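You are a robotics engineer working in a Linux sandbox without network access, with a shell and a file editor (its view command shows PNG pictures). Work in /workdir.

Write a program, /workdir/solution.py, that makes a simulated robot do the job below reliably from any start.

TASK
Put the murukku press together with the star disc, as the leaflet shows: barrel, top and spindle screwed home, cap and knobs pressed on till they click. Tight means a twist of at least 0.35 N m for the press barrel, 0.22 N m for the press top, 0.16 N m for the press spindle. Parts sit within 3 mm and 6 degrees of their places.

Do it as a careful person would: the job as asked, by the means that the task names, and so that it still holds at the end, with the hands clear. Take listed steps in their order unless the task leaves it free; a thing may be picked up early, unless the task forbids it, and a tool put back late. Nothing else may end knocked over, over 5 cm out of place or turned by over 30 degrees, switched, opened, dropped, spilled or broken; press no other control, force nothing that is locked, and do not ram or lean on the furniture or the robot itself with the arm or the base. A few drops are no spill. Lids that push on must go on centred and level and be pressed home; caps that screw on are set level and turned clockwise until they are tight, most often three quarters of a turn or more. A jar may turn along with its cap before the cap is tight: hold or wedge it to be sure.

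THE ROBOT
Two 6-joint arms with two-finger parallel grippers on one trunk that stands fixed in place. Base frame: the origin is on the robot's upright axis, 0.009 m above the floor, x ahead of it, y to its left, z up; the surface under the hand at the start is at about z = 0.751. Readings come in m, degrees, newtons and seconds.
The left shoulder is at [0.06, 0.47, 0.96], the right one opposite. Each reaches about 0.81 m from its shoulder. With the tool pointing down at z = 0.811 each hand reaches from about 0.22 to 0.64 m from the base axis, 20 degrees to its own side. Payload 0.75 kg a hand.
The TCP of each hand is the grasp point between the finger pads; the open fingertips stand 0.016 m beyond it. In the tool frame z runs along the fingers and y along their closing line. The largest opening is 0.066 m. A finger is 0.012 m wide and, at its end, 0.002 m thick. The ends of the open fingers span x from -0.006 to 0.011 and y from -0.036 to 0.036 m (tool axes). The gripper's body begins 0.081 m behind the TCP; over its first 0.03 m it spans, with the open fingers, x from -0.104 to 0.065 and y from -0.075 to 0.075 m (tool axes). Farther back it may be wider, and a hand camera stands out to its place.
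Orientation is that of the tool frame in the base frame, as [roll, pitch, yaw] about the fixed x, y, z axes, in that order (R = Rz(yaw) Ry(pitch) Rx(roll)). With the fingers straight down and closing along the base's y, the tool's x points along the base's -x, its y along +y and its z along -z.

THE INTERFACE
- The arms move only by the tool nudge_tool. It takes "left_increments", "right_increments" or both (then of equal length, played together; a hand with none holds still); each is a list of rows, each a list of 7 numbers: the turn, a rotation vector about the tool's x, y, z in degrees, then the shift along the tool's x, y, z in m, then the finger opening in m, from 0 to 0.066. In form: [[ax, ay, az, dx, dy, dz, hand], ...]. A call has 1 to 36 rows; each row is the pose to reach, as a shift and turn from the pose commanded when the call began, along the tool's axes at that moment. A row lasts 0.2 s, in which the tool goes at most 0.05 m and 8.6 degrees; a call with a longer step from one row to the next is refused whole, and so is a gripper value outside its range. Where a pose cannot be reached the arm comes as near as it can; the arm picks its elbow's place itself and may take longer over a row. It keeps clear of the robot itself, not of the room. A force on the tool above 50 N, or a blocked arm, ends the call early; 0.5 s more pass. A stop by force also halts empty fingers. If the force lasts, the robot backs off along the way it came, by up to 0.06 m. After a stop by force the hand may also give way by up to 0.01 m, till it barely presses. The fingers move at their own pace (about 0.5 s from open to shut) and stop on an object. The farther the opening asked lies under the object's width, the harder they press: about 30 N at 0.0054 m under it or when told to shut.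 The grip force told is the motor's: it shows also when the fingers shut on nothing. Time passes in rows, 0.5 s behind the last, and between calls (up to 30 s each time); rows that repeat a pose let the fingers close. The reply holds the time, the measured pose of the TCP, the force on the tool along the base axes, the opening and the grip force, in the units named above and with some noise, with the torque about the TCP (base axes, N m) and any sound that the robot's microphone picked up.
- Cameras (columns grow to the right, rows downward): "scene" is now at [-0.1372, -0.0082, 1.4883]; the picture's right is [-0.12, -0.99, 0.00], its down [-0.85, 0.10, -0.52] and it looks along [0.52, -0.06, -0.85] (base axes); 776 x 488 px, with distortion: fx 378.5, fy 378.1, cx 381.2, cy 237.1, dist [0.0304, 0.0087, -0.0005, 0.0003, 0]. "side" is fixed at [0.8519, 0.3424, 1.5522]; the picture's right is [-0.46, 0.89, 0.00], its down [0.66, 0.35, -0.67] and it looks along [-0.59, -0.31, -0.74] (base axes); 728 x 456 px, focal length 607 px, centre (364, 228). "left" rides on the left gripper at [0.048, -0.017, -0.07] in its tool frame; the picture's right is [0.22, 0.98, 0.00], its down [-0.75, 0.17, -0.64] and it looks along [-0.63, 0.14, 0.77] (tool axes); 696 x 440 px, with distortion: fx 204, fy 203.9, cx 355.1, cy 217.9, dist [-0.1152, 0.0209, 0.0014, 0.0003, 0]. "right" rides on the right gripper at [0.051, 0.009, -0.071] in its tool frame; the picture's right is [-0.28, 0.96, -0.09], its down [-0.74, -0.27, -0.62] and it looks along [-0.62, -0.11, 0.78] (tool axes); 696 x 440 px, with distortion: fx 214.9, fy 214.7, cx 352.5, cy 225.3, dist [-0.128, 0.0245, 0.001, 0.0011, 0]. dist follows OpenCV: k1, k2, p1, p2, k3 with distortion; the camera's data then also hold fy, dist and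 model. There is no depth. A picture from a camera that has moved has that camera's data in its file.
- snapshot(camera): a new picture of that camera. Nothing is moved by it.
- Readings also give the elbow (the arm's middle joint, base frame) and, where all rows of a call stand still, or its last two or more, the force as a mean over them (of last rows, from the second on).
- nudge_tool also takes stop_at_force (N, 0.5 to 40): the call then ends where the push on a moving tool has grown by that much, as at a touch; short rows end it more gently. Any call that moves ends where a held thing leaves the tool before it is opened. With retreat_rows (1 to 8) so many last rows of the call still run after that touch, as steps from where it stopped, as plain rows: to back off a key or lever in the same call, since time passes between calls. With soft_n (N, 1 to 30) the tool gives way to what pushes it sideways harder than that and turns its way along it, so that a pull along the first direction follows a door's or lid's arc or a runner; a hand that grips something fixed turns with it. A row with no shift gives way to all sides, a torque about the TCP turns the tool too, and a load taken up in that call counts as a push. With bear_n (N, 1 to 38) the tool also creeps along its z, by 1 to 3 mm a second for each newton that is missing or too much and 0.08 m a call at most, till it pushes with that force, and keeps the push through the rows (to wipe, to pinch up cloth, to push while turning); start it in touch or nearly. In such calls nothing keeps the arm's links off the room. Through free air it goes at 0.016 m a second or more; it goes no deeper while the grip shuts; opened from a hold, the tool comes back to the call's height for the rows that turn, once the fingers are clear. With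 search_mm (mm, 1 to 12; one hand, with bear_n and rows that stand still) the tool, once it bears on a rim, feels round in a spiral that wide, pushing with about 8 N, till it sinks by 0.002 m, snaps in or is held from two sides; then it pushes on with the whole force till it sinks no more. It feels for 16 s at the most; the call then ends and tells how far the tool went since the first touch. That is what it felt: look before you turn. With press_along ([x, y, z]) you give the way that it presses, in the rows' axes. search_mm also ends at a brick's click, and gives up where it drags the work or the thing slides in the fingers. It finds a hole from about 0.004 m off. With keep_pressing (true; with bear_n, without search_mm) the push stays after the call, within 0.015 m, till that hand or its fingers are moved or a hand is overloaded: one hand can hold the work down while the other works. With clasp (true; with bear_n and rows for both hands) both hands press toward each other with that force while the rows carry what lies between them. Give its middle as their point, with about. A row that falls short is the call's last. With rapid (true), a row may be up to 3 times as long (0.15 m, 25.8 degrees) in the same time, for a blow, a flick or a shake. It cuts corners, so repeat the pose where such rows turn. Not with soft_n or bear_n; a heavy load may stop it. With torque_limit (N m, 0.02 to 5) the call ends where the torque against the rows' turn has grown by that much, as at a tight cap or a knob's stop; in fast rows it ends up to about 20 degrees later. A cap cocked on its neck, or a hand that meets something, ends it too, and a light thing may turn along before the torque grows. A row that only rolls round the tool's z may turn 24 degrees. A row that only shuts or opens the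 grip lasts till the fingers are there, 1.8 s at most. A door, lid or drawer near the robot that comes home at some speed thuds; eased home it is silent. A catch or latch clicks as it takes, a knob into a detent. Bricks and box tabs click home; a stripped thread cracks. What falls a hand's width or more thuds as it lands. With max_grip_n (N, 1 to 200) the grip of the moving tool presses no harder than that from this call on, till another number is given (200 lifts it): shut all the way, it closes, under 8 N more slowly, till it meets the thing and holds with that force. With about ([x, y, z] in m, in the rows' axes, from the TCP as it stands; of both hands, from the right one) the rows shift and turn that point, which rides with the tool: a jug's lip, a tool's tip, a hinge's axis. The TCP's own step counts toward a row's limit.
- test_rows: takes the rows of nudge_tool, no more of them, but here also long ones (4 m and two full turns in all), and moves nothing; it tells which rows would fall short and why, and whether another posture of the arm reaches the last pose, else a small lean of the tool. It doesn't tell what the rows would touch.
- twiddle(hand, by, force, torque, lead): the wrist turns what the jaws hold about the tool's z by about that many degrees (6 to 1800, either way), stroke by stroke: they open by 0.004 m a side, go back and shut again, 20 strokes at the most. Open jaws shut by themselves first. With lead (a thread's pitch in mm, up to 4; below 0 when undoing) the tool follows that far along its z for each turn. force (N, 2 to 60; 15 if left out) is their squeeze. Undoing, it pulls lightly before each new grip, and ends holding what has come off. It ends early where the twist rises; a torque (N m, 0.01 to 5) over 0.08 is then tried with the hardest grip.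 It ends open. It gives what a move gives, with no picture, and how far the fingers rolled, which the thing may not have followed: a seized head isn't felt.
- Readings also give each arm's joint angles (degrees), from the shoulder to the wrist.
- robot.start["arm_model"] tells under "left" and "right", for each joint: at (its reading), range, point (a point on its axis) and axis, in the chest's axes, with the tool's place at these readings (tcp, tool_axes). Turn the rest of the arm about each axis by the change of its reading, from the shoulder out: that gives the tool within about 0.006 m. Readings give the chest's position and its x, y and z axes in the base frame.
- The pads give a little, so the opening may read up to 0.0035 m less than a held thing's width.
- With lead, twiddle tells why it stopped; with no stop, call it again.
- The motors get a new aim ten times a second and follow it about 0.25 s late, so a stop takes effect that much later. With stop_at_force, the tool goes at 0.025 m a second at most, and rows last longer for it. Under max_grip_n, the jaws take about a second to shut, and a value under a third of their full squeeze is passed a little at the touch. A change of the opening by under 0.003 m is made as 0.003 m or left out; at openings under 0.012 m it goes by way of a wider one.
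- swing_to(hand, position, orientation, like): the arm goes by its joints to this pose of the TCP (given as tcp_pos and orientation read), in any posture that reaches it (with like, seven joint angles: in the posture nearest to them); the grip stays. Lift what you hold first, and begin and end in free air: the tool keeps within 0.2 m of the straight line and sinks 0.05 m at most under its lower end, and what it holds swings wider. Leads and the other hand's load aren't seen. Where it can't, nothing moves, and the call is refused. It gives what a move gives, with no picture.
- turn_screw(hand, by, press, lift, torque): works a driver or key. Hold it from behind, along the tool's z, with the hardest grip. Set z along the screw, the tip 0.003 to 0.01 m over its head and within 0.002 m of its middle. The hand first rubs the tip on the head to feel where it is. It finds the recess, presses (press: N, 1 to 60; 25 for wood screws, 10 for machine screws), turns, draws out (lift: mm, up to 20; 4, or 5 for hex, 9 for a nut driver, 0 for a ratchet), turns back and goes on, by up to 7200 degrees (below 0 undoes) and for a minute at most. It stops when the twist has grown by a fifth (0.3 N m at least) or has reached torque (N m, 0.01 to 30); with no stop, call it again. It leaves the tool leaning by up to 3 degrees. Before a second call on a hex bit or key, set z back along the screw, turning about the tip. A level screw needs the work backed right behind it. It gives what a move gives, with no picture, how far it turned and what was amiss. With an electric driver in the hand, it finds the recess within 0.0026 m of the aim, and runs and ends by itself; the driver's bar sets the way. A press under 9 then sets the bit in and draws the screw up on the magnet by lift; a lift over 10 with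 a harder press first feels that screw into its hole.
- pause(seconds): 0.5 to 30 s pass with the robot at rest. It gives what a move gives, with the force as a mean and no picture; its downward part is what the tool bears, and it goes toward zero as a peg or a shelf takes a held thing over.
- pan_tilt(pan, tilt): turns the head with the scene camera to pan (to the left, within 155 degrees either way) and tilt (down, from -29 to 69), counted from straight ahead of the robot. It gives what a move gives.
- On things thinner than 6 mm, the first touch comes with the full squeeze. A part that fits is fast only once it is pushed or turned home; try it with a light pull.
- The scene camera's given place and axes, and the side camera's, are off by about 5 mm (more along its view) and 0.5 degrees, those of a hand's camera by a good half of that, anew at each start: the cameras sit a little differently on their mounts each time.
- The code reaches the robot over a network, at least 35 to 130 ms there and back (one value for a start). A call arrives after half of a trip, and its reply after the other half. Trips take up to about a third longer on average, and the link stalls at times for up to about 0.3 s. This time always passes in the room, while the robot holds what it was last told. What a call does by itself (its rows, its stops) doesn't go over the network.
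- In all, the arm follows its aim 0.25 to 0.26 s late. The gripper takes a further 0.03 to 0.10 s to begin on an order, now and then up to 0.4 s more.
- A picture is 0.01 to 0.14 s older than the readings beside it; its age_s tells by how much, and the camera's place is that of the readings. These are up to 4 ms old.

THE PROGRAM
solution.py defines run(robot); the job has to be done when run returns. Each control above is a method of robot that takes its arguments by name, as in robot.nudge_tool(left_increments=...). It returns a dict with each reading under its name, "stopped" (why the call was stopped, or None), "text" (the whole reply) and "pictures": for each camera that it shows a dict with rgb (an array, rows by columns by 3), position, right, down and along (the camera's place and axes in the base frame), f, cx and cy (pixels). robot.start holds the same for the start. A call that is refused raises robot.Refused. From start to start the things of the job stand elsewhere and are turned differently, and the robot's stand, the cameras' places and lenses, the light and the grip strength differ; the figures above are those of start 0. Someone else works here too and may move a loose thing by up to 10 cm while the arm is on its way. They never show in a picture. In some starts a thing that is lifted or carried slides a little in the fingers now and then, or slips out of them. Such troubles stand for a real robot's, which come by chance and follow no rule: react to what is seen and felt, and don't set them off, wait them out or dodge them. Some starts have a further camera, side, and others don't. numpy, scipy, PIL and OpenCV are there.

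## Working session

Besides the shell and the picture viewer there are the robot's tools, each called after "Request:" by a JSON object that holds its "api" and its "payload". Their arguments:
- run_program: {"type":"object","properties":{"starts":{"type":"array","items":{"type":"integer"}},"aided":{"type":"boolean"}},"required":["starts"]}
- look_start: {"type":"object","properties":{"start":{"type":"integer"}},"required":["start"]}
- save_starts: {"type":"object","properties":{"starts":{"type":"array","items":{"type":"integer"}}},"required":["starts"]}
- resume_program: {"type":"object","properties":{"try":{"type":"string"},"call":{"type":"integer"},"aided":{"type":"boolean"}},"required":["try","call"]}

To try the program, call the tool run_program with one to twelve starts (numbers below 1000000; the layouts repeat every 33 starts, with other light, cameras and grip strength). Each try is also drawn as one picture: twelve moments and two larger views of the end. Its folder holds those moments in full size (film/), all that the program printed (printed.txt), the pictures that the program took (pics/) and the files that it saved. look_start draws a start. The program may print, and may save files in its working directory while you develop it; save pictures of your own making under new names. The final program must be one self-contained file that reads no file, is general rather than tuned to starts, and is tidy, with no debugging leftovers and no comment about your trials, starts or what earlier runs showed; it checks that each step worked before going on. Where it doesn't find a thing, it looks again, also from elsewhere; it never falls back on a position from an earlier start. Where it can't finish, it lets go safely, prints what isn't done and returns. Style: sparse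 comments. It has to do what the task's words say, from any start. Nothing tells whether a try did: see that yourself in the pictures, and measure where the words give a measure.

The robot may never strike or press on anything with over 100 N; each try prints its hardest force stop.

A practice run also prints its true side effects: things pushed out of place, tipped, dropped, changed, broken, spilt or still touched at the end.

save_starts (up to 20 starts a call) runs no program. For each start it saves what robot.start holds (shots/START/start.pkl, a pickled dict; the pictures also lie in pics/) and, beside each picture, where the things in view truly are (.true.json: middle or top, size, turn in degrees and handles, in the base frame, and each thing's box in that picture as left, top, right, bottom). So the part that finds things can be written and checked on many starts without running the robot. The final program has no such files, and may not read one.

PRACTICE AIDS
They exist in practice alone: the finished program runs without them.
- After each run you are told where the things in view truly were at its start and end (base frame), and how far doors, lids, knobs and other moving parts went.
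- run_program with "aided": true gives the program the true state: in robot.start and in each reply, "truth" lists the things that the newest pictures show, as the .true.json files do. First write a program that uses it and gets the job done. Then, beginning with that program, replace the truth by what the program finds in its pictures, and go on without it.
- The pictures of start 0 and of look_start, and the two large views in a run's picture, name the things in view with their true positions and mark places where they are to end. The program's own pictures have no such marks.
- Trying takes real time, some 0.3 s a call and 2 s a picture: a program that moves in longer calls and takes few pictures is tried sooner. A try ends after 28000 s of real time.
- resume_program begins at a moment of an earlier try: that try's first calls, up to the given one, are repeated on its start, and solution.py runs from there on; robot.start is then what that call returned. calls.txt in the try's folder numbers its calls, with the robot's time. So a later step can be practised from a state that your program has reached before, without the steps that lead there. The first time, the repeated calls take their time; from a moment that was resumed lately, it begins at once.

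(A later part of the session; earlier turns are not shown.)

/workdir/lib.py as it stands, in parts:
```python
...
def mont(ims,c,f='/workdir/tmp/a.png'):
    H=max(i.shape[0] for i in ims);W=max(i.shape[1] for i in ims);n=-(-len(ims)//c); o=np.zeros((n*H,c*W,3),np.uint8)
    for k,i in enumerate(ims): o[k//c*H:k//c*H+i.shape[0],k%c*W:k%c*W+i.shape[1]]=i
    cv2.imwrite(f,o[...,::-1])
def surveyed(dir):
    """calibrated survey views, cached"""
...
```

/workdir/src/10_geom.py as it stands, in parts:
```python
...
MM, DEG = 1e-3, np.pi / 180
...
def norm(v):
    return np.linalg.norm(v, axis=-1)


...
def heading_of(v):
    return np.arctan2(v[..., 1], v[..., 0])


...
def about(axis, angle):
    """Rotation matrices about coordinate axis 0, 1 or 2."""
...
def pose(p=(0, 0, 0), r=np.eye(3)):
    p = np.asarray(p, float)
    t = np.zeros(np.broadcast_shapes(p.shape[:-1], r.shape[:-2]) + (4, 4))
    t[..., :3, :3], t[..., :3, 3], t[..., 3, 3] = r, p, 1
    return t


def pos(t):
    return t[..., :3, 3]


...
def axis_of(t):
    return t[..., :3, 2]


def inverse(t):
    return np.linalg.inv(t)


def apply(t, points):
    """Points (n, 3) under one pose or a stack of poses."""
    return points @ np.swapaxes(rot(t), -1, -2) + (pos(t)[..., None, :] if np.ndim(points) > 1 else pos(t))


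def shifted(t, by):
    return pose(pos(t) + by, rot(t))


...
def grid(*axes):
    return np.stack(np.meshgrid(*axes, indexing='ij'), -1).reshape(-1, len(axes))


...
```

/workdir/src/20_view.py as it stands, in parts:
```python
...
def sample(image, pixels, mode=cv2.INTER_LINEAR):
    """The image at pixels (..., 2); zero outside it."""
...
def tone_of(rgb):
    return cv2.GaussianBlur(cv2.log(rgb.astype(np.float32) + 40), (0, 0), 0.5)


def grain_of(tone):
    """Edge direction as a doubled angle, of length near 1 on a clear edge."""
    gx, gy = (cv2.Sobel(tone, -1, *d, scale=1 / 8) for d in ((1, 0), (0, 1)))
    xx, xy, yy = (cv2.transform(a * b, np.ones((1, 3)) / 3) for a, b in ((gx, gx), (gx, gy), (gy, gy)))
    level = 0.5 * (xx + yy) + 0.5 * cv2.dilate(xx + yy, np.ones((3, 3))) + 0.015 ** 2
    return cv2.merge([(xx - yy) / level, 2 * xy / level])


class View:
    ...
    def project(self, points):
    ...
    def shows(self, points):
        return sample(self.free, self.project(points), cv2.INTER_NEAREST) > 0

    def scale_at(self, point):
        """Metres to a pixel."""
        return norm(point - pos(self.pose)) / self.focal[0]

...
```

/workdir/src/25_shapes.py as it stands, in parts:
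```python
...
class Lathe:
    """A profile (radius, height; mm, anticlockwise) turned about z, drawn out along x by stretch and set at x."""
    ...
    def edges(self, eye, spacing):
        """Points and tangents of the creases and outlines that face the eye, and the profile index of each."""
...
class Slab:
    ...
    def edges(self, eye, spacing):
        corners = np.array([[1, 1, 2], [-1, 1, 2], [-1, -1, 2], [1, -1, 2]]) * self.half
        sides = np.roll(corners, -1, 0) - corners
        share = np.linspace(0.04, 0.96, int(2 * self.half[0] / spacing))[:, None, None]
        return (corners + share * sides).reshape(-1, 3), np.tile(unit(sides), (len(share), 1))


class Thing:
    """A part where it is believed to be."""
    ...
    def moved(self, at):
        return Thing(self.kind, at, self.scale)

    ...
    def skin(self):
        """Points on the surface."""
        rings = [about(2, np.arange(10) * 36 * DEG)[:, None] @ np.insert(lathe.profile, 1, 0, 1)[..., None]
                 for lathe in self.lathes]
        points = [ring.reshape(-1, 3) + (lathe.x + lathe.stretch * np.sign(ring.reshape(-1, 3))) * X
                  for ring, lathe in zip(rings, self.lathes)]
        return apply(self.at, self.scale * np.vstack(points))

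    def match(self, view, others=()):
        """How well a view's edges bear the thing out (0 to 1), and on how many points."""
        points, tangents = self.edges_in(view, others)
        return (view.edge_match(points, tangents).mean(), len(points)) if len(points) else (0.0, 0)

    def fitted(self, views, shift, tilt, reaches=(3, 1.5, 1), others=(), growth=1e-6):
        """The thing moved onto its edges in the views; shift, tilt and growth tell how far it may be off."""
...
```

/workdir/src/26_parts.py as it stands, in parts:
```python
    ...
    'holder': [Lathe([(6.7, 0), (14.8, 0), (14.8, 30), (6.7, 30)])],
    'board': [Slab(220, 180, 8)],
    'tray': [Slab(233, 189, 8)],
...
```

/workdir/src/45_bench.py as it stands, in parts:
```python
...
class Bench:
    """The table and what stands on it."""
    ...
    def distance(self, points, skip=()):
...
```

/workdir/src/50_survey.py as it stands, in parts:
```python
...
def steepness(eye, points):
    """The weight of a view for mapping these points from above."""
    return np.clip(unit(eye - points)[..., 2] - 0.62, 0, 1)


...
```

Request:
{"api": "run_program", "payload": {"starts": [1,3,4,5,6,7,11,12,15,17]}}

```text
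start 1: the program ran to its end; ended at 97 s after 91 calls; force stops 0; side effects: none; picture: runs/026_start1/film.png
truly, at the start (base frame, m): press stand middle [0.407, 0.057, 0.798], turned -95.0 degrees; star disc middle [0.377, 0.277, 0.775], turned 88.0 degrees; press piston middle [0.467, 0.285, 0.803], turned -93.0 degrees; cross handle middle [0.42, -0.091, 0.779], turned 39.0 degrees; press barrel middle [0.47, 0.382, 0.789], turned -16.0 degrees; press top middle [0.471, 0.199, 0.782], turned 104.0 degrees; press spindle middle [0.377, -0.28, 0.774], turned -163.0 degrees; spindle cap middle [0.461, -0.318, 0.764], turned 63.0 degrees; wooden knob middle [0.474, -0.25, 0.778], turned 82.0 degrees; wooden knob middle [0.347, -0.046, 0.778], turned 152.0 degrees; ribbon disc middle [0.368, 0.203, 0.774], turned -95.0 degrees; disc board middle [0.423, 0.273, 0.765], turned -95.0 degrees; pinhole disc middle [0.382, 0.351, 0.775], turned -95.0 degrees; spindle board middle [0.415, -0.163, 0.777], turned -99.0 degrees; murukku leaflet middle [0.624, 0.166, 0.89], turned -92.0 degrees
truly, at the end (base frame, m): press stand middle [0.407, 0.057, 0.798], turned -95.0 degrees; star disc middle [0.377, 0.277, 0.775], turned 88.0 degrees; press piston middle [0.467, 0.285, 0.803], turned -93.0 degrees; cross handle middle [0.42, -0.091, 0.779], turned 39.0 degrees; press barrel middle [0.47, 0.382, 0.789], turned -16.0 degrees; press top middle [0.471, 0.199, 0.782], turned 104.0 degrees; press spindle middle [0.377, -0.28, 0.774], turned -163.0 degrees; spindle cap middle [0.461, -0.318, 0.764], turned 63.0 degrees; wooden knob middle [0.474, -0.25, 0.778], turned 82.0 degrees; wooden knob middle [0.347, -0.046, 0.778], turned 152.0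 degrees; pinhole disc middle [0.382, 0.351, 0.775], turned -95.0 degrees; press lever middle [0.496, 0.713, 0.825], turned to -0.0 degrees (shut 0.0, open 140.0); bottle cap middle [0.562, -0.451, 0.776], turned -56.0 degrees; disc board middle [0.423, 0.273, 0.765], turned -95.0 degrees; press plate middle [0.473, 0.739, 0.791], turned to -0.0 degrees (shut 0.0, open 112.0); puri press middle [0.473, 0.74, 0.791], turned -140.0 degrees
truly, parts that move: press lever turns from 0 (shut) to 140 (open) degrees: -0 at the start, -0 to -0 on the way, -0 at the end; press plate turns from 0 (shut) to 112 (open) degrees: -0 at the start, -0 to -0 on the way, -0 at the end

start 3: the program ran to its end; ended at 86 s after 91 calls; force stops 0; side effects: none; picture: runs/026_start3/film.png
truly, at the start (base frame, m): press stand middle [0.42, -0.052, 0.804], turned -89.0 degrees; star disc middle [0.381, 0.158, 0.783], turned 91.0 degrees; press piston middle [0.448, 0.165, 0.81], turned 83.0 degrees; cross handle middle [0.465, -0.248, 0.786], turned -30.0 degrees; press barrel middle [0.476, 0.314, 0.793], turned 139.0 degrees; press top middle [0.461, 0.077, 0.79], turned -162.0 degrees; press spindle middle [0.48, -0.204, 0.784], turned -59.0 degrees; spindle cap middle [0.308, 0.021, 0.772], turned 123.0 degrees; wooden knob middle [0.271, -0.349, 0.782], turned 179.0 degrees; wooden knob middle [0.317, -0.414, 0.777], turned -68.0 degrees; ribbon disc middle [0.377, 0.091, 0.783], turned -95.0 degrees; spindle board middle [0.401, -0.283, 0.785], turned -100.0 degrees; disc board middle [0.43, 0.16, 0.774], turned -95.0 degrees; pinhole disc middle [0.389, 0.236, 0.783], turned -95.0 degrees; murukku leaflet middle [0.618, 0.046, 0.899], turned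 -95.0 degrees
truly, at the end (base frame, m): press stand middle [0.42, -0.052, 0.804], turned -89.0 degrees; star disc middle [0.381, 0.158, 0.783], turned 91.0 degrees; press piston middle [0.448, 0.165, 0.81], turned 83.0 degrees; cross handle middle [0.465, -0.248, 0.786], turned -30.0 degrees; press barrel middle [0.476, 0.314, 0.793], turned 139.0 degrees; press top middle [0.461, 0.077, 0.79], turned -162.0 degrees; press spindle middle [0.48, -0.204, 0.784], turned -59.0 degrees; spindle cap middle [0.308, 0.021, 0.772], turned 123.0 degrees; wooden knob middle [0.271, -0.349, 0.782], turned 179.0 degrees; wooden knob middle [0.317, -0.414, 0.777], turned -68.0 degrees; press lever middle [0.539, 0.612, 0.833], turned to -0.0 degrees (shut 0.0, open 140.0); press plate middle [0.505, 0.62, 0.799], turned to -0.0 degrees (shut 0.0, open 112.0); bottle cap middle [0.515, -0.559, 0.784], turned 13.0 degrees; puri press middle [0.505, 0.622, 0.8], turned -107.0 degrees; spindle board middle [0.401, -0.283, 0.785], turned -100.0 degrees; pinhole disc middle [0.389, 0.236, 0.783], turned -95.0 degrees
truly, parts that move: press lever turns from 0 (shut) to 140 (open) degrees: -0 at the start, -0 to -0 on the way, -0 at the end; press plate turns from 0 (shut) to 112 (open) degrees: -0 at the start, -0 to -0 on the way, -0 at the end

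start 4: the program ran to its end; ended at 87 s after 91 calls; force stops 0; side effects: none; picture: runs/026_start4/film.png
truly, at the start (base frame, m): press stand middle [0.511, -0.148, 0.803], turned -79.0 degrees; star disc middle [0.422, 0.064, 0.783], turned 106.0 degrees; press piston middle [0.487, 0.082, 0.809], turned 101.0 degrees; cross handle middle [0.515, -0.405, 0.784], turned 167.0 degrees; press barrel middle [0.477, 0.157, 0.8], turned 101.0 degrees; press top middle [0.537, -0.005, 0.789], turned 39.0 degrees; press spindle middle [0.443, -0.359, 0.78], turned -156.0 degrees; spindle cap middle [0.555, -0.524, 0.77], turned -141.0 degrees; wooden knob middle [0.494, -0.353, 0.788], turned 158.0 degrees; wooden knob middle [0.482, -0.316, 0.784], turned 3.0 degrees; ribbon disc middle [0.431, -0.015, 0.783], turned -83.0 degrees; pinhole disc middle [0.412, 0.148, 0.783], turned -83.0 degrees; disc board middle [0.469, 0.072, 0.773], turned -83.0 degrees; spindle board middle [0.537, -0.356, 0.783], turned -74.0 degrees; murukku leaflet middle [0.686, 0.012, 0.897], turned -82.0 degrees
truly, at the end (base frame, m): press stand middle [0.511, -0.148, 0.803], turned -79.0 degrees; star disc middle [0.422, 0.064, 0.783], turned 106.0 degrees; press piston middle [0.491, 0.052, 0.809], turned 101.0 degrees; cross handle middle [0.515, -0.405, 0.784], turned 167.0 degrees; press barrel middle [0.477, 0.157, 0.8], turned 101.0 degrees; press top middle [0.537, -0.005, 0.789], turned 39.0 degrees; press spindle middle [0.443, -0.359, 0.78], turned -156.0 degrees; spindle cap middle [0.555, -0.524, 0.77], turned -141.0 degrees; wooden knob middle [0.494, -0.353, 0.788], turned 158.0 degrees; wooden knob middle [0.482, -0.316, 0.784],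 turned 3.0 degrees; press lever middle [0.47, 0.538, 0.832], turned to -0.0 degrees (shut 0.0, open 140.0); press plate middle [0.44, 0.555, 0.798], turned to -0.0 degrees (shut 0.0, open 112.0); puri press middle [0.44, 0.557, 0.798], turned -121.0 degrees; spindle board middle [0.537, -0.356, 0.783], turned -74.0 degrees
truly, parts that move: press lever turns from 0 (shut) to 140 (open) degrees: -0 at the start, -0 to -0 on the way, -0 at the end; press plate turns from 0 (shut) to 112 (open) degrees: -0 at the start, -0 to -0 on the way, -0 at the end

start 5: the program ran to its end; ended at 90 s after 91 calls; force stops 0; side effects: none; picture: runs/026_start5/film.png
truly, at the start (base frame, m): press stand middle [0.455, -0.081, 0.803], turned -90.0 degrees; star disc middle [0.38, 0.109, 0.786], turned 83.0 degrees; press piston middle [0.475, 0.105, 0.809], turned 77.0 degrees; cross handle middle [0.626, -0.399, 0.778], turned 94.0 degrees; press barrel middle [0.488, 0.269, 0.792], turned 28.0 degrees; press top middle [0.464, 0.042, 0.79], turned 127.0 degrees; press spindle middle [0.358, -0.117, 0.776], turned -152.0 degrees; spindle cap middle [0.354, -0.046, 0.773], turned -21.0 degrees; wooden knob middle [0.39, -0.277, 0.78], turned -136.0 degrees; wooden knob middle [0.507, -0.192, 0.778], turned 112.0 degrees; pinhole disc middle [0.364, 0.182, 0.786], turned -82.0 degrees; ribbon disc middle [0.386, 0.036, 0.786], turned -82.0 degrees; disc board middle [0.423, 0.116, 0.776], turned -82.0 degrees; spindle board middle [0.487, -0.323, 0.785], turned -86.0 degrees; murukku leaflet middle [0.632, 0.047, 0.9], turned -82.0 degrees
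truly, at the end (base frame, m): press stand middle [0.455, -0.081, 0.803], turned -90.0 degrees; star disc middle [0.38, 0.109, 0.786], turned 83.0 degrees; press piston middle [0.475, 0.105, 0.809], turned 77.0 degrees; cross handle middle [0.626, -0.399, 0.778], turned 94.0 degrees; press barrel middle [0.488, 0.269, 0.792], turned 28.0 degrees; press top middle [0.464, 0.042, 0.79], turned 127.0 degrees; press spindle middle [0.358, -0.117, 0.776], turned -152.0 degrees; spindle cap middle [0.354, -0.046, 0.773], turned -21.0 degrees; wooden knob middle [0.39, -0.277, 0.78], turned -136.0 degrees; wooden knob middle [0.507, -0.192, 0.778], turned 112.0 degrees; press lever middle [0.403, 0.603, 0.835], turned to -0.0 degrees (shut 0.0, open 140.0); press plate middle [0.387, 0.572, 0.8], turned to -0.0 degrees (shut 0.0, open 112.0); puri press middle [0.385, 0.572, 0.801], turned -30.0 degrees; spindle board middle [0.487, -0.323, 0.785], turned -86.0 degrees; pinhole disc middle [0.364, 0.182, 0.786], turned -82.0 degrees
truly, parts that move: press lever turns from 0 (shut) to 140 (open) degrees: -0 at the start, -0 to -0 on the way, -0 at the end; press plate turns from 0 (shut) to 112 (open) degrees: -0 at the start, -0 to -0 on the way, -0 at the end

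start 6: the program ran to its end; ended at 97 s after 91 calls; force stops 0; side effects: none; picture: runs/026_start6/film.png
truly, at the start (base frame, m): press stand middle [0.423, 0.034, 0.793], turned -95.0 degrees; star disc middle [0.373, 0.252, 0.772], turned 77.0 degrees; press piston middle [0.491, 0.217, 0.798], turned 92.0 degrees; cross handle middle [0.42, -0.31, 0.774], turned 94.0 degrees; press barrel middle [0.5, 0.3, 0.8], turned 1.0 degrees; press top middle [0.453, 0.168, 0.778], turned -162.0 degrees; press spindle middle [0.314, -0.15, 0.771], turned -139.0 degrees; spindle cap middle [0.31, 0.224, 0.76], turned 15.0 degrees; wooden knob middle [0.516, -0.275, 0.766], turned 159.0 degrees; wooden knob middle [0.281, -0.304, 0.766], turned -144.0 degrees; spindle board middle [0.392, -0.187, 0.773], turned -96.0 degrees; ribbon disc middle [0.369, 0.167, 0.772], turned -95.0 degrees; murukku leaflet middle [0.617, 0.128, 0.887], turned -95.0 degrees; disc board middle [0.429, 0.243, 0.762], turned -95.0 degrees; pinhole disc middle [0.383, 0.328, 0.772], turned -95.0 degrees; big kneading bowl middle [0.741, -0.196, 0.811], turned -95.0 degrees
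truly, at the end (base frame, m): press stand middle [0.423, 0.034, 0.793], turned -95.0 degrees; star disc middle [0.373, 0.252, 0.772], turned 77.0 degrees; press piston middle [0.491, 0.217, 0.798], turned 92.0 degrees; cross handle middle [0.42, -0.31, 0.774], turned 94.0 degrees; press barrel middle [0.5, 0.3, 0.8], turned 1.0 degrees; press top middle [0.453, 0.168, 0.778], turned -162.0 degrees; press spindle middle [0.314, -0.15, 0.771], turned -139.0 degrees; spindle cap middle [0.31, 0.224, 0.76], turned 15.0 degrees; wooden knob middle [0.516, -0.275, 0.766], turned 159.0 degrees; wooden knob middle [0.281, -0.304, 0.766], turned -144.0 degrees; pinhole disc middle [0.383, 0.328, 0.772], turned -95.0 degrees; bottle cap middle [0.521, -0.49, 0.772], turned -13.0 degrees; press lever middle [0.534, 0.685, 0.822], turned to -0.0 degrees (shut 0.0, open 140.0); press plate middle [0.499, 0.691, 0.788], turned to -0.0 degrees (shut 0.0, open 112.0); puri press middle [0.499, 0.693, 0.788], turned -102.0 degrees; disc board middle [0.429, 0.243, 0.762], turned -95.0 degrees
truly, parts that move: press lever turns from 0 (shut) to 140 (open) degrees: -0 at the start, -0 to -0 on the way, -0 at the end; press plate turns from 0 (shut) to 112 (open) degrees: -0 at the start, -0 to -0 on the way, -0 at the end

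start 7: the program ran to its end; ended at 91 s after 91 calls; force stops 0; side effects: none; picture: runs/026_start7/film.png
truly, at the start (base frame, m): press stand middle [0.432, -0.031, 0.791], turned -77.0 degrees; star disc middle [0.361, 0.181, 0.771], turned -59.0 degrees; press piston middle [0.474, 0.244, 0.797], turned -28.0 degrees; cross handle middle [0.411, -0.419, 0.77], turned -82.0 degrees; press barrel middle [0.454, 0.327, 0.783], turned 105.0 degrees; press top middle [0.466, 0.114, 0.777], turned -97.0 degrees; press spindle middle [0.552, -0.31, 0.766], turned -83.0 degrees; spindle cap middle [0.339, -0.378, 0.759], turned -96.0 degrees; wooden knob middle [0.434, -0.171, 0.772], turned -38.0 degrees; wooden knob middle [0.366, -0.327, 0.772], turned -88.0 degrees; ribbon disc middle [0.37, 0.112, 0.771], turned -87.0 degrees; disc board middle [0.413, 0.188, 0.762], turned -87.0 degrees; pinhole disc middle [0.361, 0.259, 0.771], turned -87.0 degrees; murukku leaflet middle [0.619, 0.101, 0.886], turned -88.0 degrees; spindle board middle [0.446, -0.268, 0.772], turned -85.0 degrees
truly, at the end (base frame, m): press stand middle [0.432, -0.031, 0.791], turned -77.0 degrees; star disc middle [0.361, 0.181, 0.771], turned -59.0 degrees; press piston middle [0.474, 0.244, 0.797], turned -28.0 degrees; cross handle middle [0.411, -0.419, 0.77], turned -82.0 degrees; press barrel middle [0.454, 0.327, 0.783], turned 105.0 degrees; press top middle [0.466, 0.114, 0.777], turned -97.0 degrees; press spindle middle [0.552, -0.31, 0.766], turned -83.0 degrees; spindle cap middle [0.339, -0.378, 0.759], turned -96.0 degrees; wooden knob middle [0.434, -0.171, 0.772], turned -38.0 degrees; wooden knob middle [0.366, -0.327, 0.772],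 turned -88.0 degrees; press lever middle [0.45, 0.638, 0.821], turned to -0.0 degrees (shut 0.0, open 140.0); press plate middle [0.419, 0.653, 0.787], turned to -0.0 degrees (shut 0.0, open 112.0); puri press middle [0.419, 0.654, 0.787], turned -117.0 degrees; pinhole disc middle [0.361, 0.259, 0.771], turned -87.0 degrees; spindle board middle [0.446, -0.268, 0.772], turned -85.0 degrees; bottle cap middle [0.596, -0.513, 0.772], turned 2.0 degrees
truly, parts that move: press lever turns from 0 (shut) to 140 (open) degrees: -0 at the start, -0 to -0 on the way, -0 at the end; press plate turns from 0 (shut) to 112 (open) degrees: -0 at the start, -0 to -0 on the way, -0 at the end

start 11: the program ran to its end; ended at 91 s after 91 calls; force stops 0; side effects: none; picture: runs/026_start11/film.png
truly, at the start (base frame, m): press stand middle [0.42, 0.08, 0.795], turned -80.0 degrees; star disc middle [0.303, 0.298, 0.772], turned -83.0 degrees; press piston middle [0.306, 0.066, 0.793], turned 177.0 degrees; cross handle middle [0.484, -0.248, 0.775], turned -164.0 degrees; press barrel middle [0.368, 0.435, 0.787], turned 75.0 degrees; press top middle [0.394, 0.226, 0.779], turned 173.0 degrees; press spindle middle [0.548, -0.067, 0.767], turned 108.0 degrees; spindle cap middle [0.574, -0.132, 0.76], turned -170.0 degrees; wooden knob middle [0.583, -0.183, 0.766], turned -20.0 degrees; wooden knob middle [0.453, -0.195, 0.774], turned -14.0 degrees; spindle board middle [0.441, -0.137, 0.774], turned -80.0 degrees; ribbon disc middle [0.319, 0.218, 0.772], turned -82.0 degrees; disc board middle [0.357, 0.302, 0.762], turned -82.0 degrees; pinhole disc middle [0.296, 0.371, 0.772], turned -82.0 degrees; murukku leaflet middle [0.581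, 0.228, 0.886], turned -80.0 degrees
truly, at the end (base frame, m): press stand middle [0.42, 0.08, 0.795], turned -80.0 degrees; star disc middle [0.303, 0.298, 0.772], turned -83.0 degrees; press piston middle [0.306, 0.066, 0.793], turned 177.0 degrees; cross handle middle [0.484, -0.248, 0.775], turned -164.0 degrees; press barrel middle [0.368, 0.435, 0.787], turned 75.0 degrees; press top middle [0.394, 0.226, 0.779], turned 173.0 degrees; press spindle middle [0.548, -0.067, 0.767], turned 108.0 degrees; spindle cap middle [0.574, -0.132, 0.76], turned -170.0 degrees; wooden knob middle [0.583, -0.183, 0.766], turned -20.0 degrees; wooden knob middle [0.453, -0.195, 0.774], turned -14.0 degrees; pinhole disc middle [0.296, 0.371, 0.772], turned -82.0 degrees; press lever middle [0.344, 0.719, 0.821], turned to -0.0 degrees (shut 0.0, open 140.0); press plate middle [0.319, 0.743, 0.787], turned to -0.0 degrees (shut 0.0, open 112.0); disc board middle [0.357, 0.302, 0.762], turned -82.0 degrees; puri press middle [0.319, 0.744, 0.788], turned -135.0 degrees; ribbon disc middle [0.319, 0.218, 0.772], turned -82.0 degrees
truly, parts that move: press lever turns from 0 (shut) to 140 (open) degrees: -0 at the start, -0 to -0 on the way, -0 at the end; press plate turns from 0 (shut) to 112 (open) degrees: -0 at the start, -0 to -0 on the way, -0 at the end

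start 12: the program ran to its end; ended at 92 s after 92 calls; force stops 0; side effects: none; picture: runs/026_start12/film.png
truly, at the start (base frame, m): press stand middle [0.435, 0.034, 0.807], turned -92.0 degrees; star disc middle [0.362, 0.245, 0.787], turned -91.0 degrees; press piston middle [0.43, 0.309, 0.814], turned 137.0 degrees; cross handle middle [0.383, -0.169, 0.787], turned -110.0 degrees; press barrel middle [0.358, 0.401, 0.796], turned 147.0 degrees; press top middle [0.447, 0.17, 0.793], turned -68.0 degrees; press spindle middle [0.484, -0.099, 0.787], turned -50.0 degrees; spindle cap middle [0.528, -0.072, 0.783], turned 119.0 degrees; wooden knob middle [0.627, -0.228, 0.78], turned 156.0 degrees; wooden knob middle [0.508, -0.28, 0.788], turned -172.0 degrees; spindle board middle [0.49, -0.187, 0.788], turned -81.0 degrees; ribbon disc middle [0.37, 0.172, 0.787], turned -86.0 degrees; pinhole disc middle [0.359, 0.325, 0.787], turned -86.0 degrees; disc board middle [0.417, 0.252, 0.777], turned -86.0 degrees; murukku leaflet middle [0.629, 0.172, 0.901], turned -84.0 degrees
truly, at the end (base frame, m): press stand middle [0.435, 0.034, 0.807], turned -92.0 degrees; star disc middle [0.362, 0.245, 0.787], turned -91.0 degrees; press piston middle [0.43, 0.309, 0.814], turned 137.0 degrees; cross handle middle [0.383, -0.169, 0.787], turned -110.0 degrees; press barrel middle [0.358, 0.401, 0.796], turned 147.0 degrees; press top middle [0.447, 0.17, 0.793], turned -68.0 degrees; press spindle middle [0.484, -0.099, 0.787], turned -50.0 degrees; spindle cap middle [0.528, -0.072, 0.783], turned 119.0 degrees; wooden knob middle [0.627, -0.228, 0.78], turned 156.0 degrees; wooden knob middle [0.508, -0.28, 0.788], turned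 -172.0 degrees; pinhole disc middle [0.359, 0.325, 0.787], turned -86.0 degrees; press lever middle [0.432, 0.721, 0.836], turned to -0.0 degrees (shut 0.0, open 140.0); press plate middle [0.397, 0.723, 0.802], turned to -0.0 degrees (shut 0.0, open 112.0); puri press middle [0.396, 0.724, 0.802], turned -96.0 degrees; disc board middle [0.417, 0.252, 0.777], turned -86.0 degrees; ribbon disc middle [0.37, 0.172, 0.787], turned -86.0 degrees
truly, parts that move: press lever turns from 0 (shut) to 140 (open) degrees: -0 at the start, -0 to -0 on the way, -0 at the end; press plate turns from 0 (shut) to 112 (open) degrees: -0 at the start, -0 to -0 on the way, -0 at the end

start 15: the program ran to its end; ended at 94 s after 91 calls; force stops 0; side effects: none; picture: runs/026_start15/film.png
truly, at the start (base frame, m): press stand middle [0.409, -0.154, 0.801], turned -87.0 degrees; star disc middle [0.374, 0.053, 0.783], turned 108.0 degrees; press piston middle [0.405, 0.226, 0.799], turned 112.0 degrees; cross handle middle [0.302, -0.479, 0.776], turned -79.0 degrees; press barrel middle [0.479, 0.114, 0.808], turned -179.0 degrees; press top middle [0.457, -0.02, 0.788], turned -171.0 degrees; press spindle middle [0.443, -0.278, 0.78], turned 47.0 degrees; spindle cap middle [0.398, -0.345, 0.778], turned -20.0 degrees; wooden knob middle [0.304, -0.275, 0.776], turned -102.0 degrees; wooden knob middle [0.337, -0.544, 0.775], turned -125.0 degrees; pinhole disc middle [0.372, 0.135, 0.783], turned -90.0 degrees; ribbon disc middle [0.371, -0.029, 0.783], turned -90.0 degrees; disc board middle [0.42, 0.053, 0.773], turned -90.0 degrees; spindle board middle [0.426, -0.378, 0.783], turned -98.0 degrees; murukku leaflet middle [0.617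, -0.051, 0.897], turned -91.0 degrees
truly, at the end (base frame, m): press stand middle [0.409, -0.154, 0.801], turned -87.0 degrees; star disc middle [0.374, 0.053, 0.783], turned 108.0 degrees; press piston middle [0.405, 0.226, 0.799], turned 112.0 degrees; cross handle middle [0.302, -0.479, 0.776], turned -79.0 degrees; press barrel middle [0.479, 0.114, 0.808], turned -179.0 degrees; press top middle [0.457, -0.02, 0.788], turned -171.0 degrees; press spindle middle [0.443, -0.278, 0.78], turned 47.0 degrees; spindle cap middle [0.398, -0.345, 0.778], turned -20.0 degrees; wooden knob middle [0.304, -0.275, 0.776], turned -102.0 degrees; wooden knob middle [0.337, -0.544, 0.775], turned -125.0 degrees; press lever middle [0.489, 0.507, 0.832], turned to -0.0 degrees (shut 0.0, open 140.0); press plate middle [0.455, 0.516, 0.798], turned to -0.0 degrees (shut 0.0, open 112.0); puri press middle [0.454, 0.517, 0.799], turned -106.0 degrees; spindle board middle [0.426, -0.378, 0.783], turned -98.0 degrees; bottle cap middle [0.563, -0.651, 0.783], turned -38.0 degrees
truly, parts that move: press lever turns from 0 (shut) to 140 (open) degrees: -0 at the start, -0 to -0 on the way, -0 at the end; press plate turns from 0 (shut) to 112 (open) degrees: -0 at the start, -0 to -0 on the way, -0 at the end

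start 17: the program ran to its end; ended at 88 s after 91 calls; force stops 0; side effects: none; picture: runs/026_start17/film.png
truly, at the start (base frame, m): press stand middle [0.516, -0.059, 0.806], turned -69.0 degrees; star disc middle [0.405, 0.146, 0.787], turned 113.0 degrees; press piston middle [0.502, 0.098, 0.812], turned 91.0 degrees; cross handle middle [0.516, -0.383, 0.789], turned 39.0 degrees; press barrel middle [0.497, 0.327, 0.795], turned -99.0 degrees; press top middle [0.346, 0.301, 0.785], turned 22.0 degrees; press spindle middle [0.679, -0.207, 0.779], turned 176.0 degrees; spindle cap middle [0.519, -0.32, 0.783], turned -26.0 degrees; wooden knob middle [0.466, -0.292, 0.784], turned -177.0 degrees; wooden knob middle [0.689, -0.312, 0.78], turned -85.0 degrees; ribbon disc middle [0.426, 0.067, 0.787], turned -75.0 degrees; pinhole disc middle [0.388, 0.215, 0.787], turned -75.0 degrees; disc board middle [0.452, 0.153, 0.777], turned -75.0 degrees; spindle board middle [0.559, -0.282, 0.788], turned -83.0 degrees; murukku leaflet middle [0.667, 0.108, 0.902], turned -75.0 degrees
truly, at the end (base frame, m): press stand middle [0.516, -0.059, 0.806], turned -69.0 degrees; star disc middle [0.405, 0.146, 0.787], turned 113.0 degrees; press piston middle [0.502, 0.098, 0.812], turned 91.0 degrees; cross handle middle [0.516, -0.383, 0.789], turned 39.0 degrees; press barrel middle [0.497, 0.327, 0.795], turned -99.0 degrees; press top middle [0.346, 0.301, 0.785], turned 22.0 degrees; press spindle middle [0.679, -0.207, 0.779], turned 176.0 degrees; spindle cap middle [0.519, -0.32, 0.783], turned -26.0 degrees; wooden knob middle [0.466, -0.292, 0.784], turned -177.0 degrees; wooden knob middle [0.689, -0.312, 0.78], turned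 -85.0 degrees; press lever middle [0.388, 0.58, 0.837], turned to -0.0 degrees (shut 0.0, open 140.0); press plate middle [0.359, 0.599, 0.803], turned to -0.0 degrees (shut 0.0, open 112.0); puri press middle [0.359, 0.6, 0.803], turned -125.0 degrees; pinhole disc middle [0.388, 0.215, 0.787], turned -75.0 degrees
truly, parts that move: press lever turns from 0 (shut) to 140 (open) degrees: -0 at the start, -0 to -0 on the way, -0 at the end; press plate turns from 0 (shut) to 112 (open) degrees: -0 at the start, -0 to -0 on the way, -0 at the end
```

```bash
cd /workdir && tail -qn2 runs/026_start{1,17}/out.txt; grep -h card runs/026_*/out.txt | cut -d']' -f2 | tr '\n' ' '
cat > src/55_find.py <<'E'


# ---------------------------------------------------------------- finding things

# The tilts at which each thing can rest, in degrees.
RESTS = {'barrel': (0, 92, 180), 'top': (0, 90, 180), 'piston': (0, 100, 180), 'handle': (0, 90, 180),
         'spindle': (0, 83, 96), 'knob': (0, 88, 180), 'cap': (0, 90, 180), 'bottle cap': (0, 90)}
BOARD = 8 * MM


def resting(kind, scale, yaws=None):
    """The thing in each way that it can lie, with its middle over the origin."""
    for tilt in RESTS.get(kind, (0,)):
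        thing = Thing(kind, pose(r=about(0, tilt * DEG)), scale)
        flat = shifted(thing.at, -thing.middle * [1, 1, 0] - thing.skin()[:, 2].min() * Z)
        period = 2 * np.pi if tilt % 180 else np.pi if kind == 'handle' else 0.01
        for yaw in np.arange(0, period, min(6 * MM / thing.extent, 0.3)) if yaws is None else yaws:
            yield thing.moved(pose(r=about(2, yaw)) @ flat)


class Relief:
    """The edges on which several views agree, in level layers over a part of the table."""
    CELL = np.array([1.5, 1.5, 3]) * MM

    def __init__(self, views, corner, size):
        self.views, self.corner = views, corner
        nx, ny, layers = (np.array(size) / self.CELL / [8, 8, 1]).astype(int)
        self.grain = np.zeros((layers, 2, 8 * nx, 8 * ny), np.float32)
        for k, layer in enumerate(self.grain):
            nodes = grid(8 * np.arange(-1, nx + 1) + 3.5, 8 * np.arange(-1, ny + 1) + 3.5, [k]) * self.CELL
            nodes = apply(corner, nodes).reshape(nx + 2, ny + 2, 3)
            total = np.full(layer.shape[1:], 0.15, np.float32)
            for view in views:
                steep = steepness(pos(view.pose), nodes)
                used = np.flatnonzero(steep.any(0))
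                if len(used) > 3:
                    pixels, weight = (cv2.resize(np.float32(m[:, used]), None, fx=8, fy=8)[8:-8, 8:-8]
                                      for m in (view.project(nodes), steep))
                    weight *= cv2.remap(view.free, pixels, None, cv2.INTER_NEAREST)
                    grain = grain_of(tone_of(cv2.remap(view.rgb, pixels, None, cv2.INTER_LINEAR)))
                    span = slice(8 * used[0], 8 * used[-2])
                    layer[..., span] += weight * cv2.split(grain)
                    total[:, span] += weight
            layer /= total

    def erase(self, distance, low=(-1, -1), high=(2, 2)):
        """Drops the edges that a known body explains."""
        shape = np.array(self.grain.shape[2:])
        (a, c), (b, d) = (np.clip(np.array(end) / self.CELL[0], 0, shape).astype(int) // 2 * 2 for end in (low, high))
        for k, layer in enumerate(self.grain if a < b and c < d else ()):
            cells = apply(self.corner, grid(np.arange(a, b, 2) + 0.5, np.arange(c, d, 2) + 0.5, [k]) * self.CELL)
            layer[:, a:b, c:d] *= (distance(cells) > 3 * MM).reshape((b - a) // 2, -1).repeat(2, 0).repeat(2, 1)

    def explain(self, thing):
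        middle = apply(inverse(self.corner), thing.middle)[:2]
        self.erase(thing.distance, middle - thing.extent - 5 * MM, middle + thing.extent + 5 * MM)

    def candidates(self, shapes, levels, count):
        """The places where the outline of one of these shapes, set on one of these levels, fits best."""
        shape = np.array(self.grain.shape[2:])
        found = []
        for thing in shapes:
            points, tangents = thing.edges(np.array([0.001, 0, 0.6]), 2 * MM)
            some = np.linspace(0, len(points) - 1, 40).astype(int)
            angle = 2 * heading_of(tangents[some])
            for level in levels:
                lift = (level - pos(self.corner)[2]) * Z
                score = np.zeros(shape, np.float32)
                for (i, j, k), a in zip(np.round((points[some] + lift) / self.CELL).astype(int), angle):
                    into, out_of = (tuple(slice(max(s * d, 0), n + min(s * d, 0)) for d, n in zip((i, j), shape)) for s in (-1, 1))
                    for layer, weight in zip(self.grain[min(k, len(self.grain) - 1)], (np.cos(a), np.sin(a))):
                        cv2.scaleAdd(layer[out_of], weight / len(some), score[into], score[into])
                for _ in range(count):
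                    _, best, _, (j, i) = cv2.minMaxLoc(score)
                    cv2.circle(score, (j, i), 8, 0, -1)
                    found.append((best, thing.moved(self.corner @ shifted(thing.at, self.CELL * [i, j, 0] + lift))))
        chosen = []
        for best, thing in sorted(found, key=lambda pair: -pair[0]):
            if not any(norm(thing.middle - t.middle) < 0.012 and axis_of(thing.at) @ axis_of(t.at) > 0.7 for t in chosen):
                chosen.append(thing)
                thing.rough = best
                if len(chosen) == count:
                    break
        return chosen


def nearest_views(views, point, count=8):
    return sorted((v for v in views if v.shows(point)), key=lambda v: v.scale_at(point))[:count]


def agreement(thing, views, others=()):
    scores, counts = np.array([(0, 10)] + [thing.match(view, others) for view in views]).T
    return scores @ counts / counts.sum()
E
python - <<'E'
p='/workdir/src/26_parts.py'; s=open(p).read()
s=s.replace("    'board':","    'bottle cap': [Lathe([(0, 0), (18.5, 0), (18.5, 51), (0, 51)])],\n    'board':")
open(p,'w').write(s)
E
cat >> lib.py <<'E'
NAMES={'press stand':'stand','star disc':'disc','pinhole disc':'disc','ribbon disc':'disc','press piston':'piston','cross handle':'handle','press barrel':'barrel','press top':'top','press spindle':'spindle','spindle cap':'cap','wooden knob':'knob','disc board':'tray','spindle board':'board'}
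def trues(st):
    o={}
    for t in truth_of(st):
        if t['name'] in NAMES: o.setdefault(NAMES[t['name']],[]).append(t)
    return o
E
cat > tmp/d3.py <<'E'
from lib import *
for d in sys.argv[1:]:
    V,ch,card,(cp,tp,n)=surveyed('runs/'+d); st=int(d.split('start')[1]); T=trues(st)
    bench=Bench(); bench.card=card; t0=time.process_time()
    R=Relief(V[1:],bench.middle@pose([-.19,-.56,-.018]),(.46,1.08,.125)); t1=time.process_time()
    C=R.candidates([t for s in np.arange(.9,1.12,.02) for t in resting('stand',s)],bench.level+np.arange(-15,19,3)*MM,3)
    out=[]
    for c in C:
        vs=nearest_views(V,c.middle,12); f=c.fitted(vs,3*MM,1e-6,growth=.02); out.append((agreement(f,vs),f,c.rough))
    a,f,r=max(out,key=lambda o:o[0]); off=f.middle-T['stand'][0]['centre']; print(d,'stand %.2f %.2f'%(r,a),off/MM,'%.3f'%f.scale,T['stand'][0]['size'][0],'t %.1f %.1f'%(t1-t0,time.process_time()-t1))
    sc,lv=f.scale,pos(f.at)[2]; R.explain(f); known=[f]
    for kind,num in (('disc',3),('barrel',1),('top',1),('piston',1),('handle',1),('holder',1),('spindle',1),('knob',2),('cap',1)):
        t1=time.process_time(); C=R.candidates(resting(kind,sc),lv+sc*MM*np.array([17] if kind=='disc' else [0,8]),6*num); t2=time.process_time(); out=[]
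        for c in C:
            vs=nearest_views(V,c.middle); f=c.fitted(vs,3*MM,4*DEG,others=known); out.append((agreement(f,vs,known),f,c.rough))
        out.sort(key=lambda o:-o[0]); s='  %-8s'%kind; seen=[]
        for a,f,r in out:
            if any(norm(f.middle-g.middle)<.012 and axis_of(f.at)@axis_of(g.at)>.7 for g in seen): continue
            seen.append(f); e=min([norm(f.middle-off-t['centre']) for t in T.get(kind,[])] or [0]); s+=' | %.2f %.2f e%.0f t%.0f'%(a,r,e/MM,np.arccos(axis_of(f.at)[2])/DEG) if len(seen)<=num+2+(kind=='knob') else ''
        print(s,[t['tilt'] for t in T.get(kind,[])],'%.1f %.1f'%(t2-t1,time.process_time()-t2)); k=0
        for a,f,r in out:
            if k<num and all(norm(f.middle-g.middle)>.015 for g in known): known.append(f); R.explain(f); k+=1
E
./py tmp/d3.py 026_start1 > tmp/o1 & ./py tmp/d3.py 026_start17 > tmp/o2; wait; cat tmp/o1 tmp/o2
```

```text
29 421 106 [278 172 121 172  89  39 241 301 168 156 244 243 214 206 211  45   7   8  95 172  35 106 120 207 209 155 153  97 278] cpu 1.92 9.27 clock 97.2
MB 255
29 558 166 [389 265 133 306 140 294 270 202 224 293 300 319 346 326 304  40  95  65  89 151 249 220 241 318 319  86 240  88 210] cpu 1.85 9.21 clock 88
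MB 255
 36.5  29  27.3  27.2  28.1  39.9  28  37.9  38.3  48 026_start1 stand 0.16 0.04 [49.14 -4.87  7.11] 0.997 0.158 t 2.9 1.0
  disc     | 0.14 0.24 e5 t3 | 0.14 0.14 e164 t1 | 0.11 0.17 e11 t1 | 0.09 0.17 e276 t4 | 0.08 0.14 e14 t2 [0, 0, 0] 0.0 0.7
  barrel   | 0.12 0.19 e81 t93 | 0.06 0.19 e182 t93 | 0.02 0.18 e856 t93 [84] 0.4 0.5
  top      | 0.08 0.24 e667 t90 | 0.03 0.25 e645 t90 | -0.11 0.26 e296 t91 [0] 0.3 0.4
  piston   | 0.16 0.20 e57 t104 | 0.05 0.19 e155 t178 | 0.04 0.21 e93 t1 [0] 0.3 0.4
  handle   | 0.25 0.29 e214 t92 | 0.24 0.31 e247 t90 | 0.24 0.31 e259 t85 [0] 1.1 0.9
  holder   | 0.08 0.11 e0 t5 | 0.01 0.14 e0 t2 | 0.00 0.12 e0 t2 [] 0.0 0.4
  spindle  | 0.04 0.15 e828 t84 | 0.02 0.16 e870 t82 | 0.01 0.16 e819 t83 [74] 0.6 0.4
  knob     | 0.13 0.25 e335 t91 | 0.11 0.27 e338 t91 | 0.10 0.25 e364 t89 | 0.09 0.23 e295 t86 | 0.09 0.31 e292 t87 [90, 90] 0.1 0.6
  cap      | 0.33 0.35 e522 t85 | 0.18 0.32 e519 t88 | 0.14 0.36 e553 t97 [0] 0.1 0.3
026_start17 stand 0.16 0.05 [-38.94 175.47   9.68] 1.121 0.144 t 2.9 0.9
  disc     | 0.32 0.17 e826 t0 | 0.14 0.18 e184 t3 | 0.11 0.16 e181 t1 | 0.11 0.17 e584 t3 | 0.10 0.16 e595 t1 [0, 0, 0] 0.0 0.8
  barrel   | 0.08 0.19 e560 t90 | 0.08 0.19 e193 t92 | 0.04 0.20 e987 t180 [93] 0.4 0.4
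  top      | 0.11 0.25 e467 t92 | 0.10 0.24 e721 t90 | 0.09 0.23 e726 t90 [0] 0.3 0.5
  piston   | 0.14 0.19 e59 t100 | 0.12 0.18 e601 t102 | 0.08 0.19 e566 t101 [0] 0.4 0.3
  handle   | 0.24 0.32 e205 t94 | 0.21 0.32 e215 t84 | 0.20 0.33 e198 t88 [0] 1.1 0.8
  holder   | 0.07 0.15 e0 t1 | 0.04 0.13 e0 t1 | 0.04 0.13 e0 t1 [] 0.0 0.3
  spindle  | 0.17 0.17 e293 t81 | 0.12 0.17 e249 t97 | 0.12 0.18 e342 t97 [84] 0.6 0.4
  knob     | 0.14 0.23 e105 t87 | 0.14 0.27 e224 t87 | 0.12 0.22 e255 t89 | 0.11 0.23 e238 t87 | 0.10 0.22 e219 t89 [113, 90] 0.2 0.7
  cap      | 0.35 0.37 e299 t85 | 0.33 0.37 e376 t97 | 0.31 0.34 e369 t85 [0] 0.1 0.3
```

```bash
cd /workdir && sed -i 's/(np.cos(a), np.sin(a))):/(-np.cos(a), np.sin(a))):/' src/55_find.py
./py tmp/d3.py 026_start1 > tmp/o1 & ./py tmp/d3.py 026_start17 > tmp/o2; wait; cat tmp/o1 tmp/o2
```

```text
026_start1 stand 0.16 -0.06 [200.61 397.78  -4.38] 1.090 0.158 t 3.1 0.9
  disc     | -0.10 0.16 e830 t5 | -0.12 0.17 e374 t2 | -0.13 0.16 e656 t1 | -0.13 0.18 e138 t3 | -0.13 0.18 e411 t1 [0, 0, 0] 0.0 0.7
  barrel   | -0.06 0.19 e1249 t93 | -0.09 0.20 e427 t95 | -0.12 0.21 e477 t91 [84] 0.4 0.5
  top      | -0.08 0.26 e1049 t89 | -0.10 0.26 e1056 t90 | -0.12 0.26 e1032 t90 [0] 0.3 0.4
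  piston   | -0.09 0.17 e742 t101 | -0.09 0.18 e162 t102 | -0.09 0.17 e192 t99 [0] 0.4 0.4
  handle   | -0.07 0.26 e261 t3 | -0.08 0.24 e565 t88 | -0.12 0.25 e256 t90 [0] 1.2 0.8
  holder   | -0.07 0.14 e0 t2 | -0.08 0.15 e0 t1 | -0.11 0.14 e0 t0 [] 0.0 0.4
  spindle  | -0.03 0.16 e303 t84 | -0.05 0.17 e309 t82 | -0.06 0.17 e440 t97 [74] 0.6 0.4
  knob     | 0.02 0.21 e245 t89 | -0.10 0.22 e409 t89 | -0.11 0.21 e153 t87 | -0.11 0.22 e154 t90 | -0.11 0.22 e167 t89 [90, 90] 0.1 0.6
  cap      | -0.07 0.32 e528 t89 | -0.18 0.31 e266 t89 | -0.19 0.33 e338 t89 [0] 0.1 0.3
026_start17 stand 0.19 -0.03 [ 49.49 451.61   1.48] 0.896 0.144 t 3.1 0.8
  disc     | 0.00 0.17 e164 t1 | -0.06 0.18 e155 t2 | -0.09 0.16 e333 t1 | -0.09 0.19 e913 t4 | -0.09 0.16 e496 t5 [0, 0, 0] 0.0 0.7
  barrel   | -0.06 0.21 e475 t93 | -0.07 0.21 e1050 t92 | -0.08 0.20 e1254 t92 [93] 0.3 0.5
  top      | -0.10 0.26 e1282 t90 | -0.11 0.27 e1290 t91 | -0.11 0.27 e1293 t91 [0] 0.2 0.4
  piston   | -0.03 0.18 e867 t98 | -0.04 0.18 e852 t99 | -0.06 0.18 e941 t101 [0] 0.3 0.4
  handle   | -0.09 0.24 e573 t91 | -0.10 0.24 e603 t92 | -0.11 0.24 e258 t89 [0] 1.0 0.9
  holder   | -0.02 0.15 e0 t2 | -0.02 0.15 e0 t3 | -0.03 0.14 e0 t2 [] 0.0 0.3
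  spindle  | -0.02 0.17 e614 t1 | -0.04 0.16 e591 t84 | -0.05 0.17 e603 t95 [84] 0.5 0.4
  knob     | 0.06 0.26 e481 t90 | -0.05 0.21 e478 t87 | -0.05 0.20 e145 t87 | -0.06 0.21 e586 t89 | -0.06 0.21 e477 t89 [113, 90] 0.1 0.6
  cap      | -0.01 0.32 e474 t90 | -0.07 0.34 e259 t90 | -0.08 0.33 e460 t90 [0] 0.1 0.3
```

```bash
cd /workdir && sed -i 's/(-np.cos(a), np.sin(a))):/(np.cos(a), -np.sin(a))):/' src/55_find.py
./py tmp/d3.py 026_start1 > tmp/o1 & ./py tmp/d3.py 026_start17 > tmp/o2; wait; cat tmp/o1 tmp/o2
```

```text
026_start1 stand 0.52 0.65 [-1.81 -1.8   0.13] 1.052 0.158 t 3.1 0.9
  disc     | 0.82 0.72 e2 t1 | 0.81 0.72 e2 t1 | 0.74 0.55 e1 t4 | 0.48 0.39 e95 t9 | 0.39 0.31 e113 t13 [0, 0, 0] 0.0 0.7
  barrel   | 0.49 0.24 e3 t85 | 0.22 0.22 e207 t1 | 0.22 0.25 e184 t1 [84] 0.4 0.5
  top      | 0.55 0.50 e2 t2 | 0.32 0.31 e10 t176 | 0.30 0.29 e100 t177 [0] 0.3 0.5
  piston   | 0.59 0.67 e3 t0 | 0.21 0.22 e107 t1 | 0.18 0.30 e228 t178 [0] 0.3 0.4
  handle   | 0.55 0.39 e2 t1 | 0.25 0.35 e205 t87 | 0.21 0.35 e138 t93 [0] 1.1 0.8
  holder   | 0.64 0.52 e0 t0 | 0.30 0.18 e0 t2 | 0.18 0.16 e0 t1 [] 0.0 0.4
  spindle  | 0.23 0.19 e624 t87 | 0.22 0.19 e236 t88 | 0.21 0.21 e547 t87 [74] 0.6 0.4
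  knob     | 0.47 0.32 e1 t88 | 0.43 0.25 e258 t87 | 0.37 0.30 e2 t90 | 0.31 0.33 e258 t87 | 0.30 0.35 e259 t89 [90, 90] 0.1 0.6
  cap      | 0.68 0.57 e4 t1 | 0.39 0.41 e823 t90 | 0.38 0.35 e521 t79 [0] 0.1 0.3
026_start17 stand 0.54 0.63 [ 1.66  0.32 -1.55] 0.959 0.144 t 3.1 1.0
  disc     | 0.83 0.81 e1 t1 | 0.83 0.79 e1 t1 | 0.76 0.71 e3 t7 | 0.48 0.36 e83 t10 | 0.38 0.41 e96 t0 [0, 0, 0] 0.0 0.7
  barrel   | 0.45 0.27 e1 t93 | 0.26 0.25 e153 t1 | 0.24 0.29 e207 t1 [93] 0.4 0.6
  top      | 0.58 0.54 e1 t1 | 0.37 0.33 e2 t176 | 0.30 0.33 e163 t179 [0] 0.3 0.5
  piston   | 0.55 0.63 e1 t0 | 0.28 0.33 e158 t179 | 0.20 0.23 e159 t2 [0] 0.3 0.4
  handle   | 0.46 0.34 e489 t62 | 0.30 0.37 e54 t95 | 0.28 0.35 e355 t84 [0] 1.0 0.8
  holder   | 0.69 0.55 e0 t0 | 0.32 0.27 e0 t2 | 0.22 0.27 e0 t8 [] 0.0 0.3
  spindle  | 0.24 0.23 e9 t80 | 0.20 0.25 e279 t96 | 0.19 0.23 e199 t82 [84] 0.5 0.4
  knob     | 0.62 0.37 e1 t89 | 0.41 0.36 e1 t89 | 0.38 0.32 e2 t92 | 0.33 0.35 e62 t3 | 0.32 0.31 e4 t87 [113, 90] 0.1 0.6
  cap      | 0.73 0.64 e1 t0 | 0.53 0.40 e3 t178 | 0.40 0.39 e61 t5 [0] 0.1 0.3
```

```bash
cd /workdir && cat > tmp/d4.py <<'E'
from lib import *
ims=[]
for d in sys.argv[1:]:
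    V,ch,card,(cp,tp,n)=surveyed('runs/026_start'+d); T=trues(int(d))
    bench=Bench(); bench.card=card; bench.level=T['stand'][0]['foot_top_z'][0]
    P=apply(bench.middle,grid(np.arange(.25,-.19,-.0015),np.arange(.52,-.58,-.0015),[.013])).reshape(294,-1,3); S=0;W=1e-6
    for v in V[1:]:
        px=v.project(P); w=steepness(pos(v.pose),P)*sample(v.free,px,0); S=S+sample(v.rgb,px)*w[...,None]; W=W+w
    ims.append(np.uint8(S/W[...,None]))
mont(ims,2)
E
(for s in 3 4 5 6; do ./py -c "from lib import *; surveyed('runs/026_start$s')"; done) & (for s in 7 11 12 15; do ./py -c "from lib import *; surveyed('runs/026_start$s')"; done); wait; ./py tmp/d4.py 1 3 4 5 6 7 11 12 15 17
```

```text
(no output)
```

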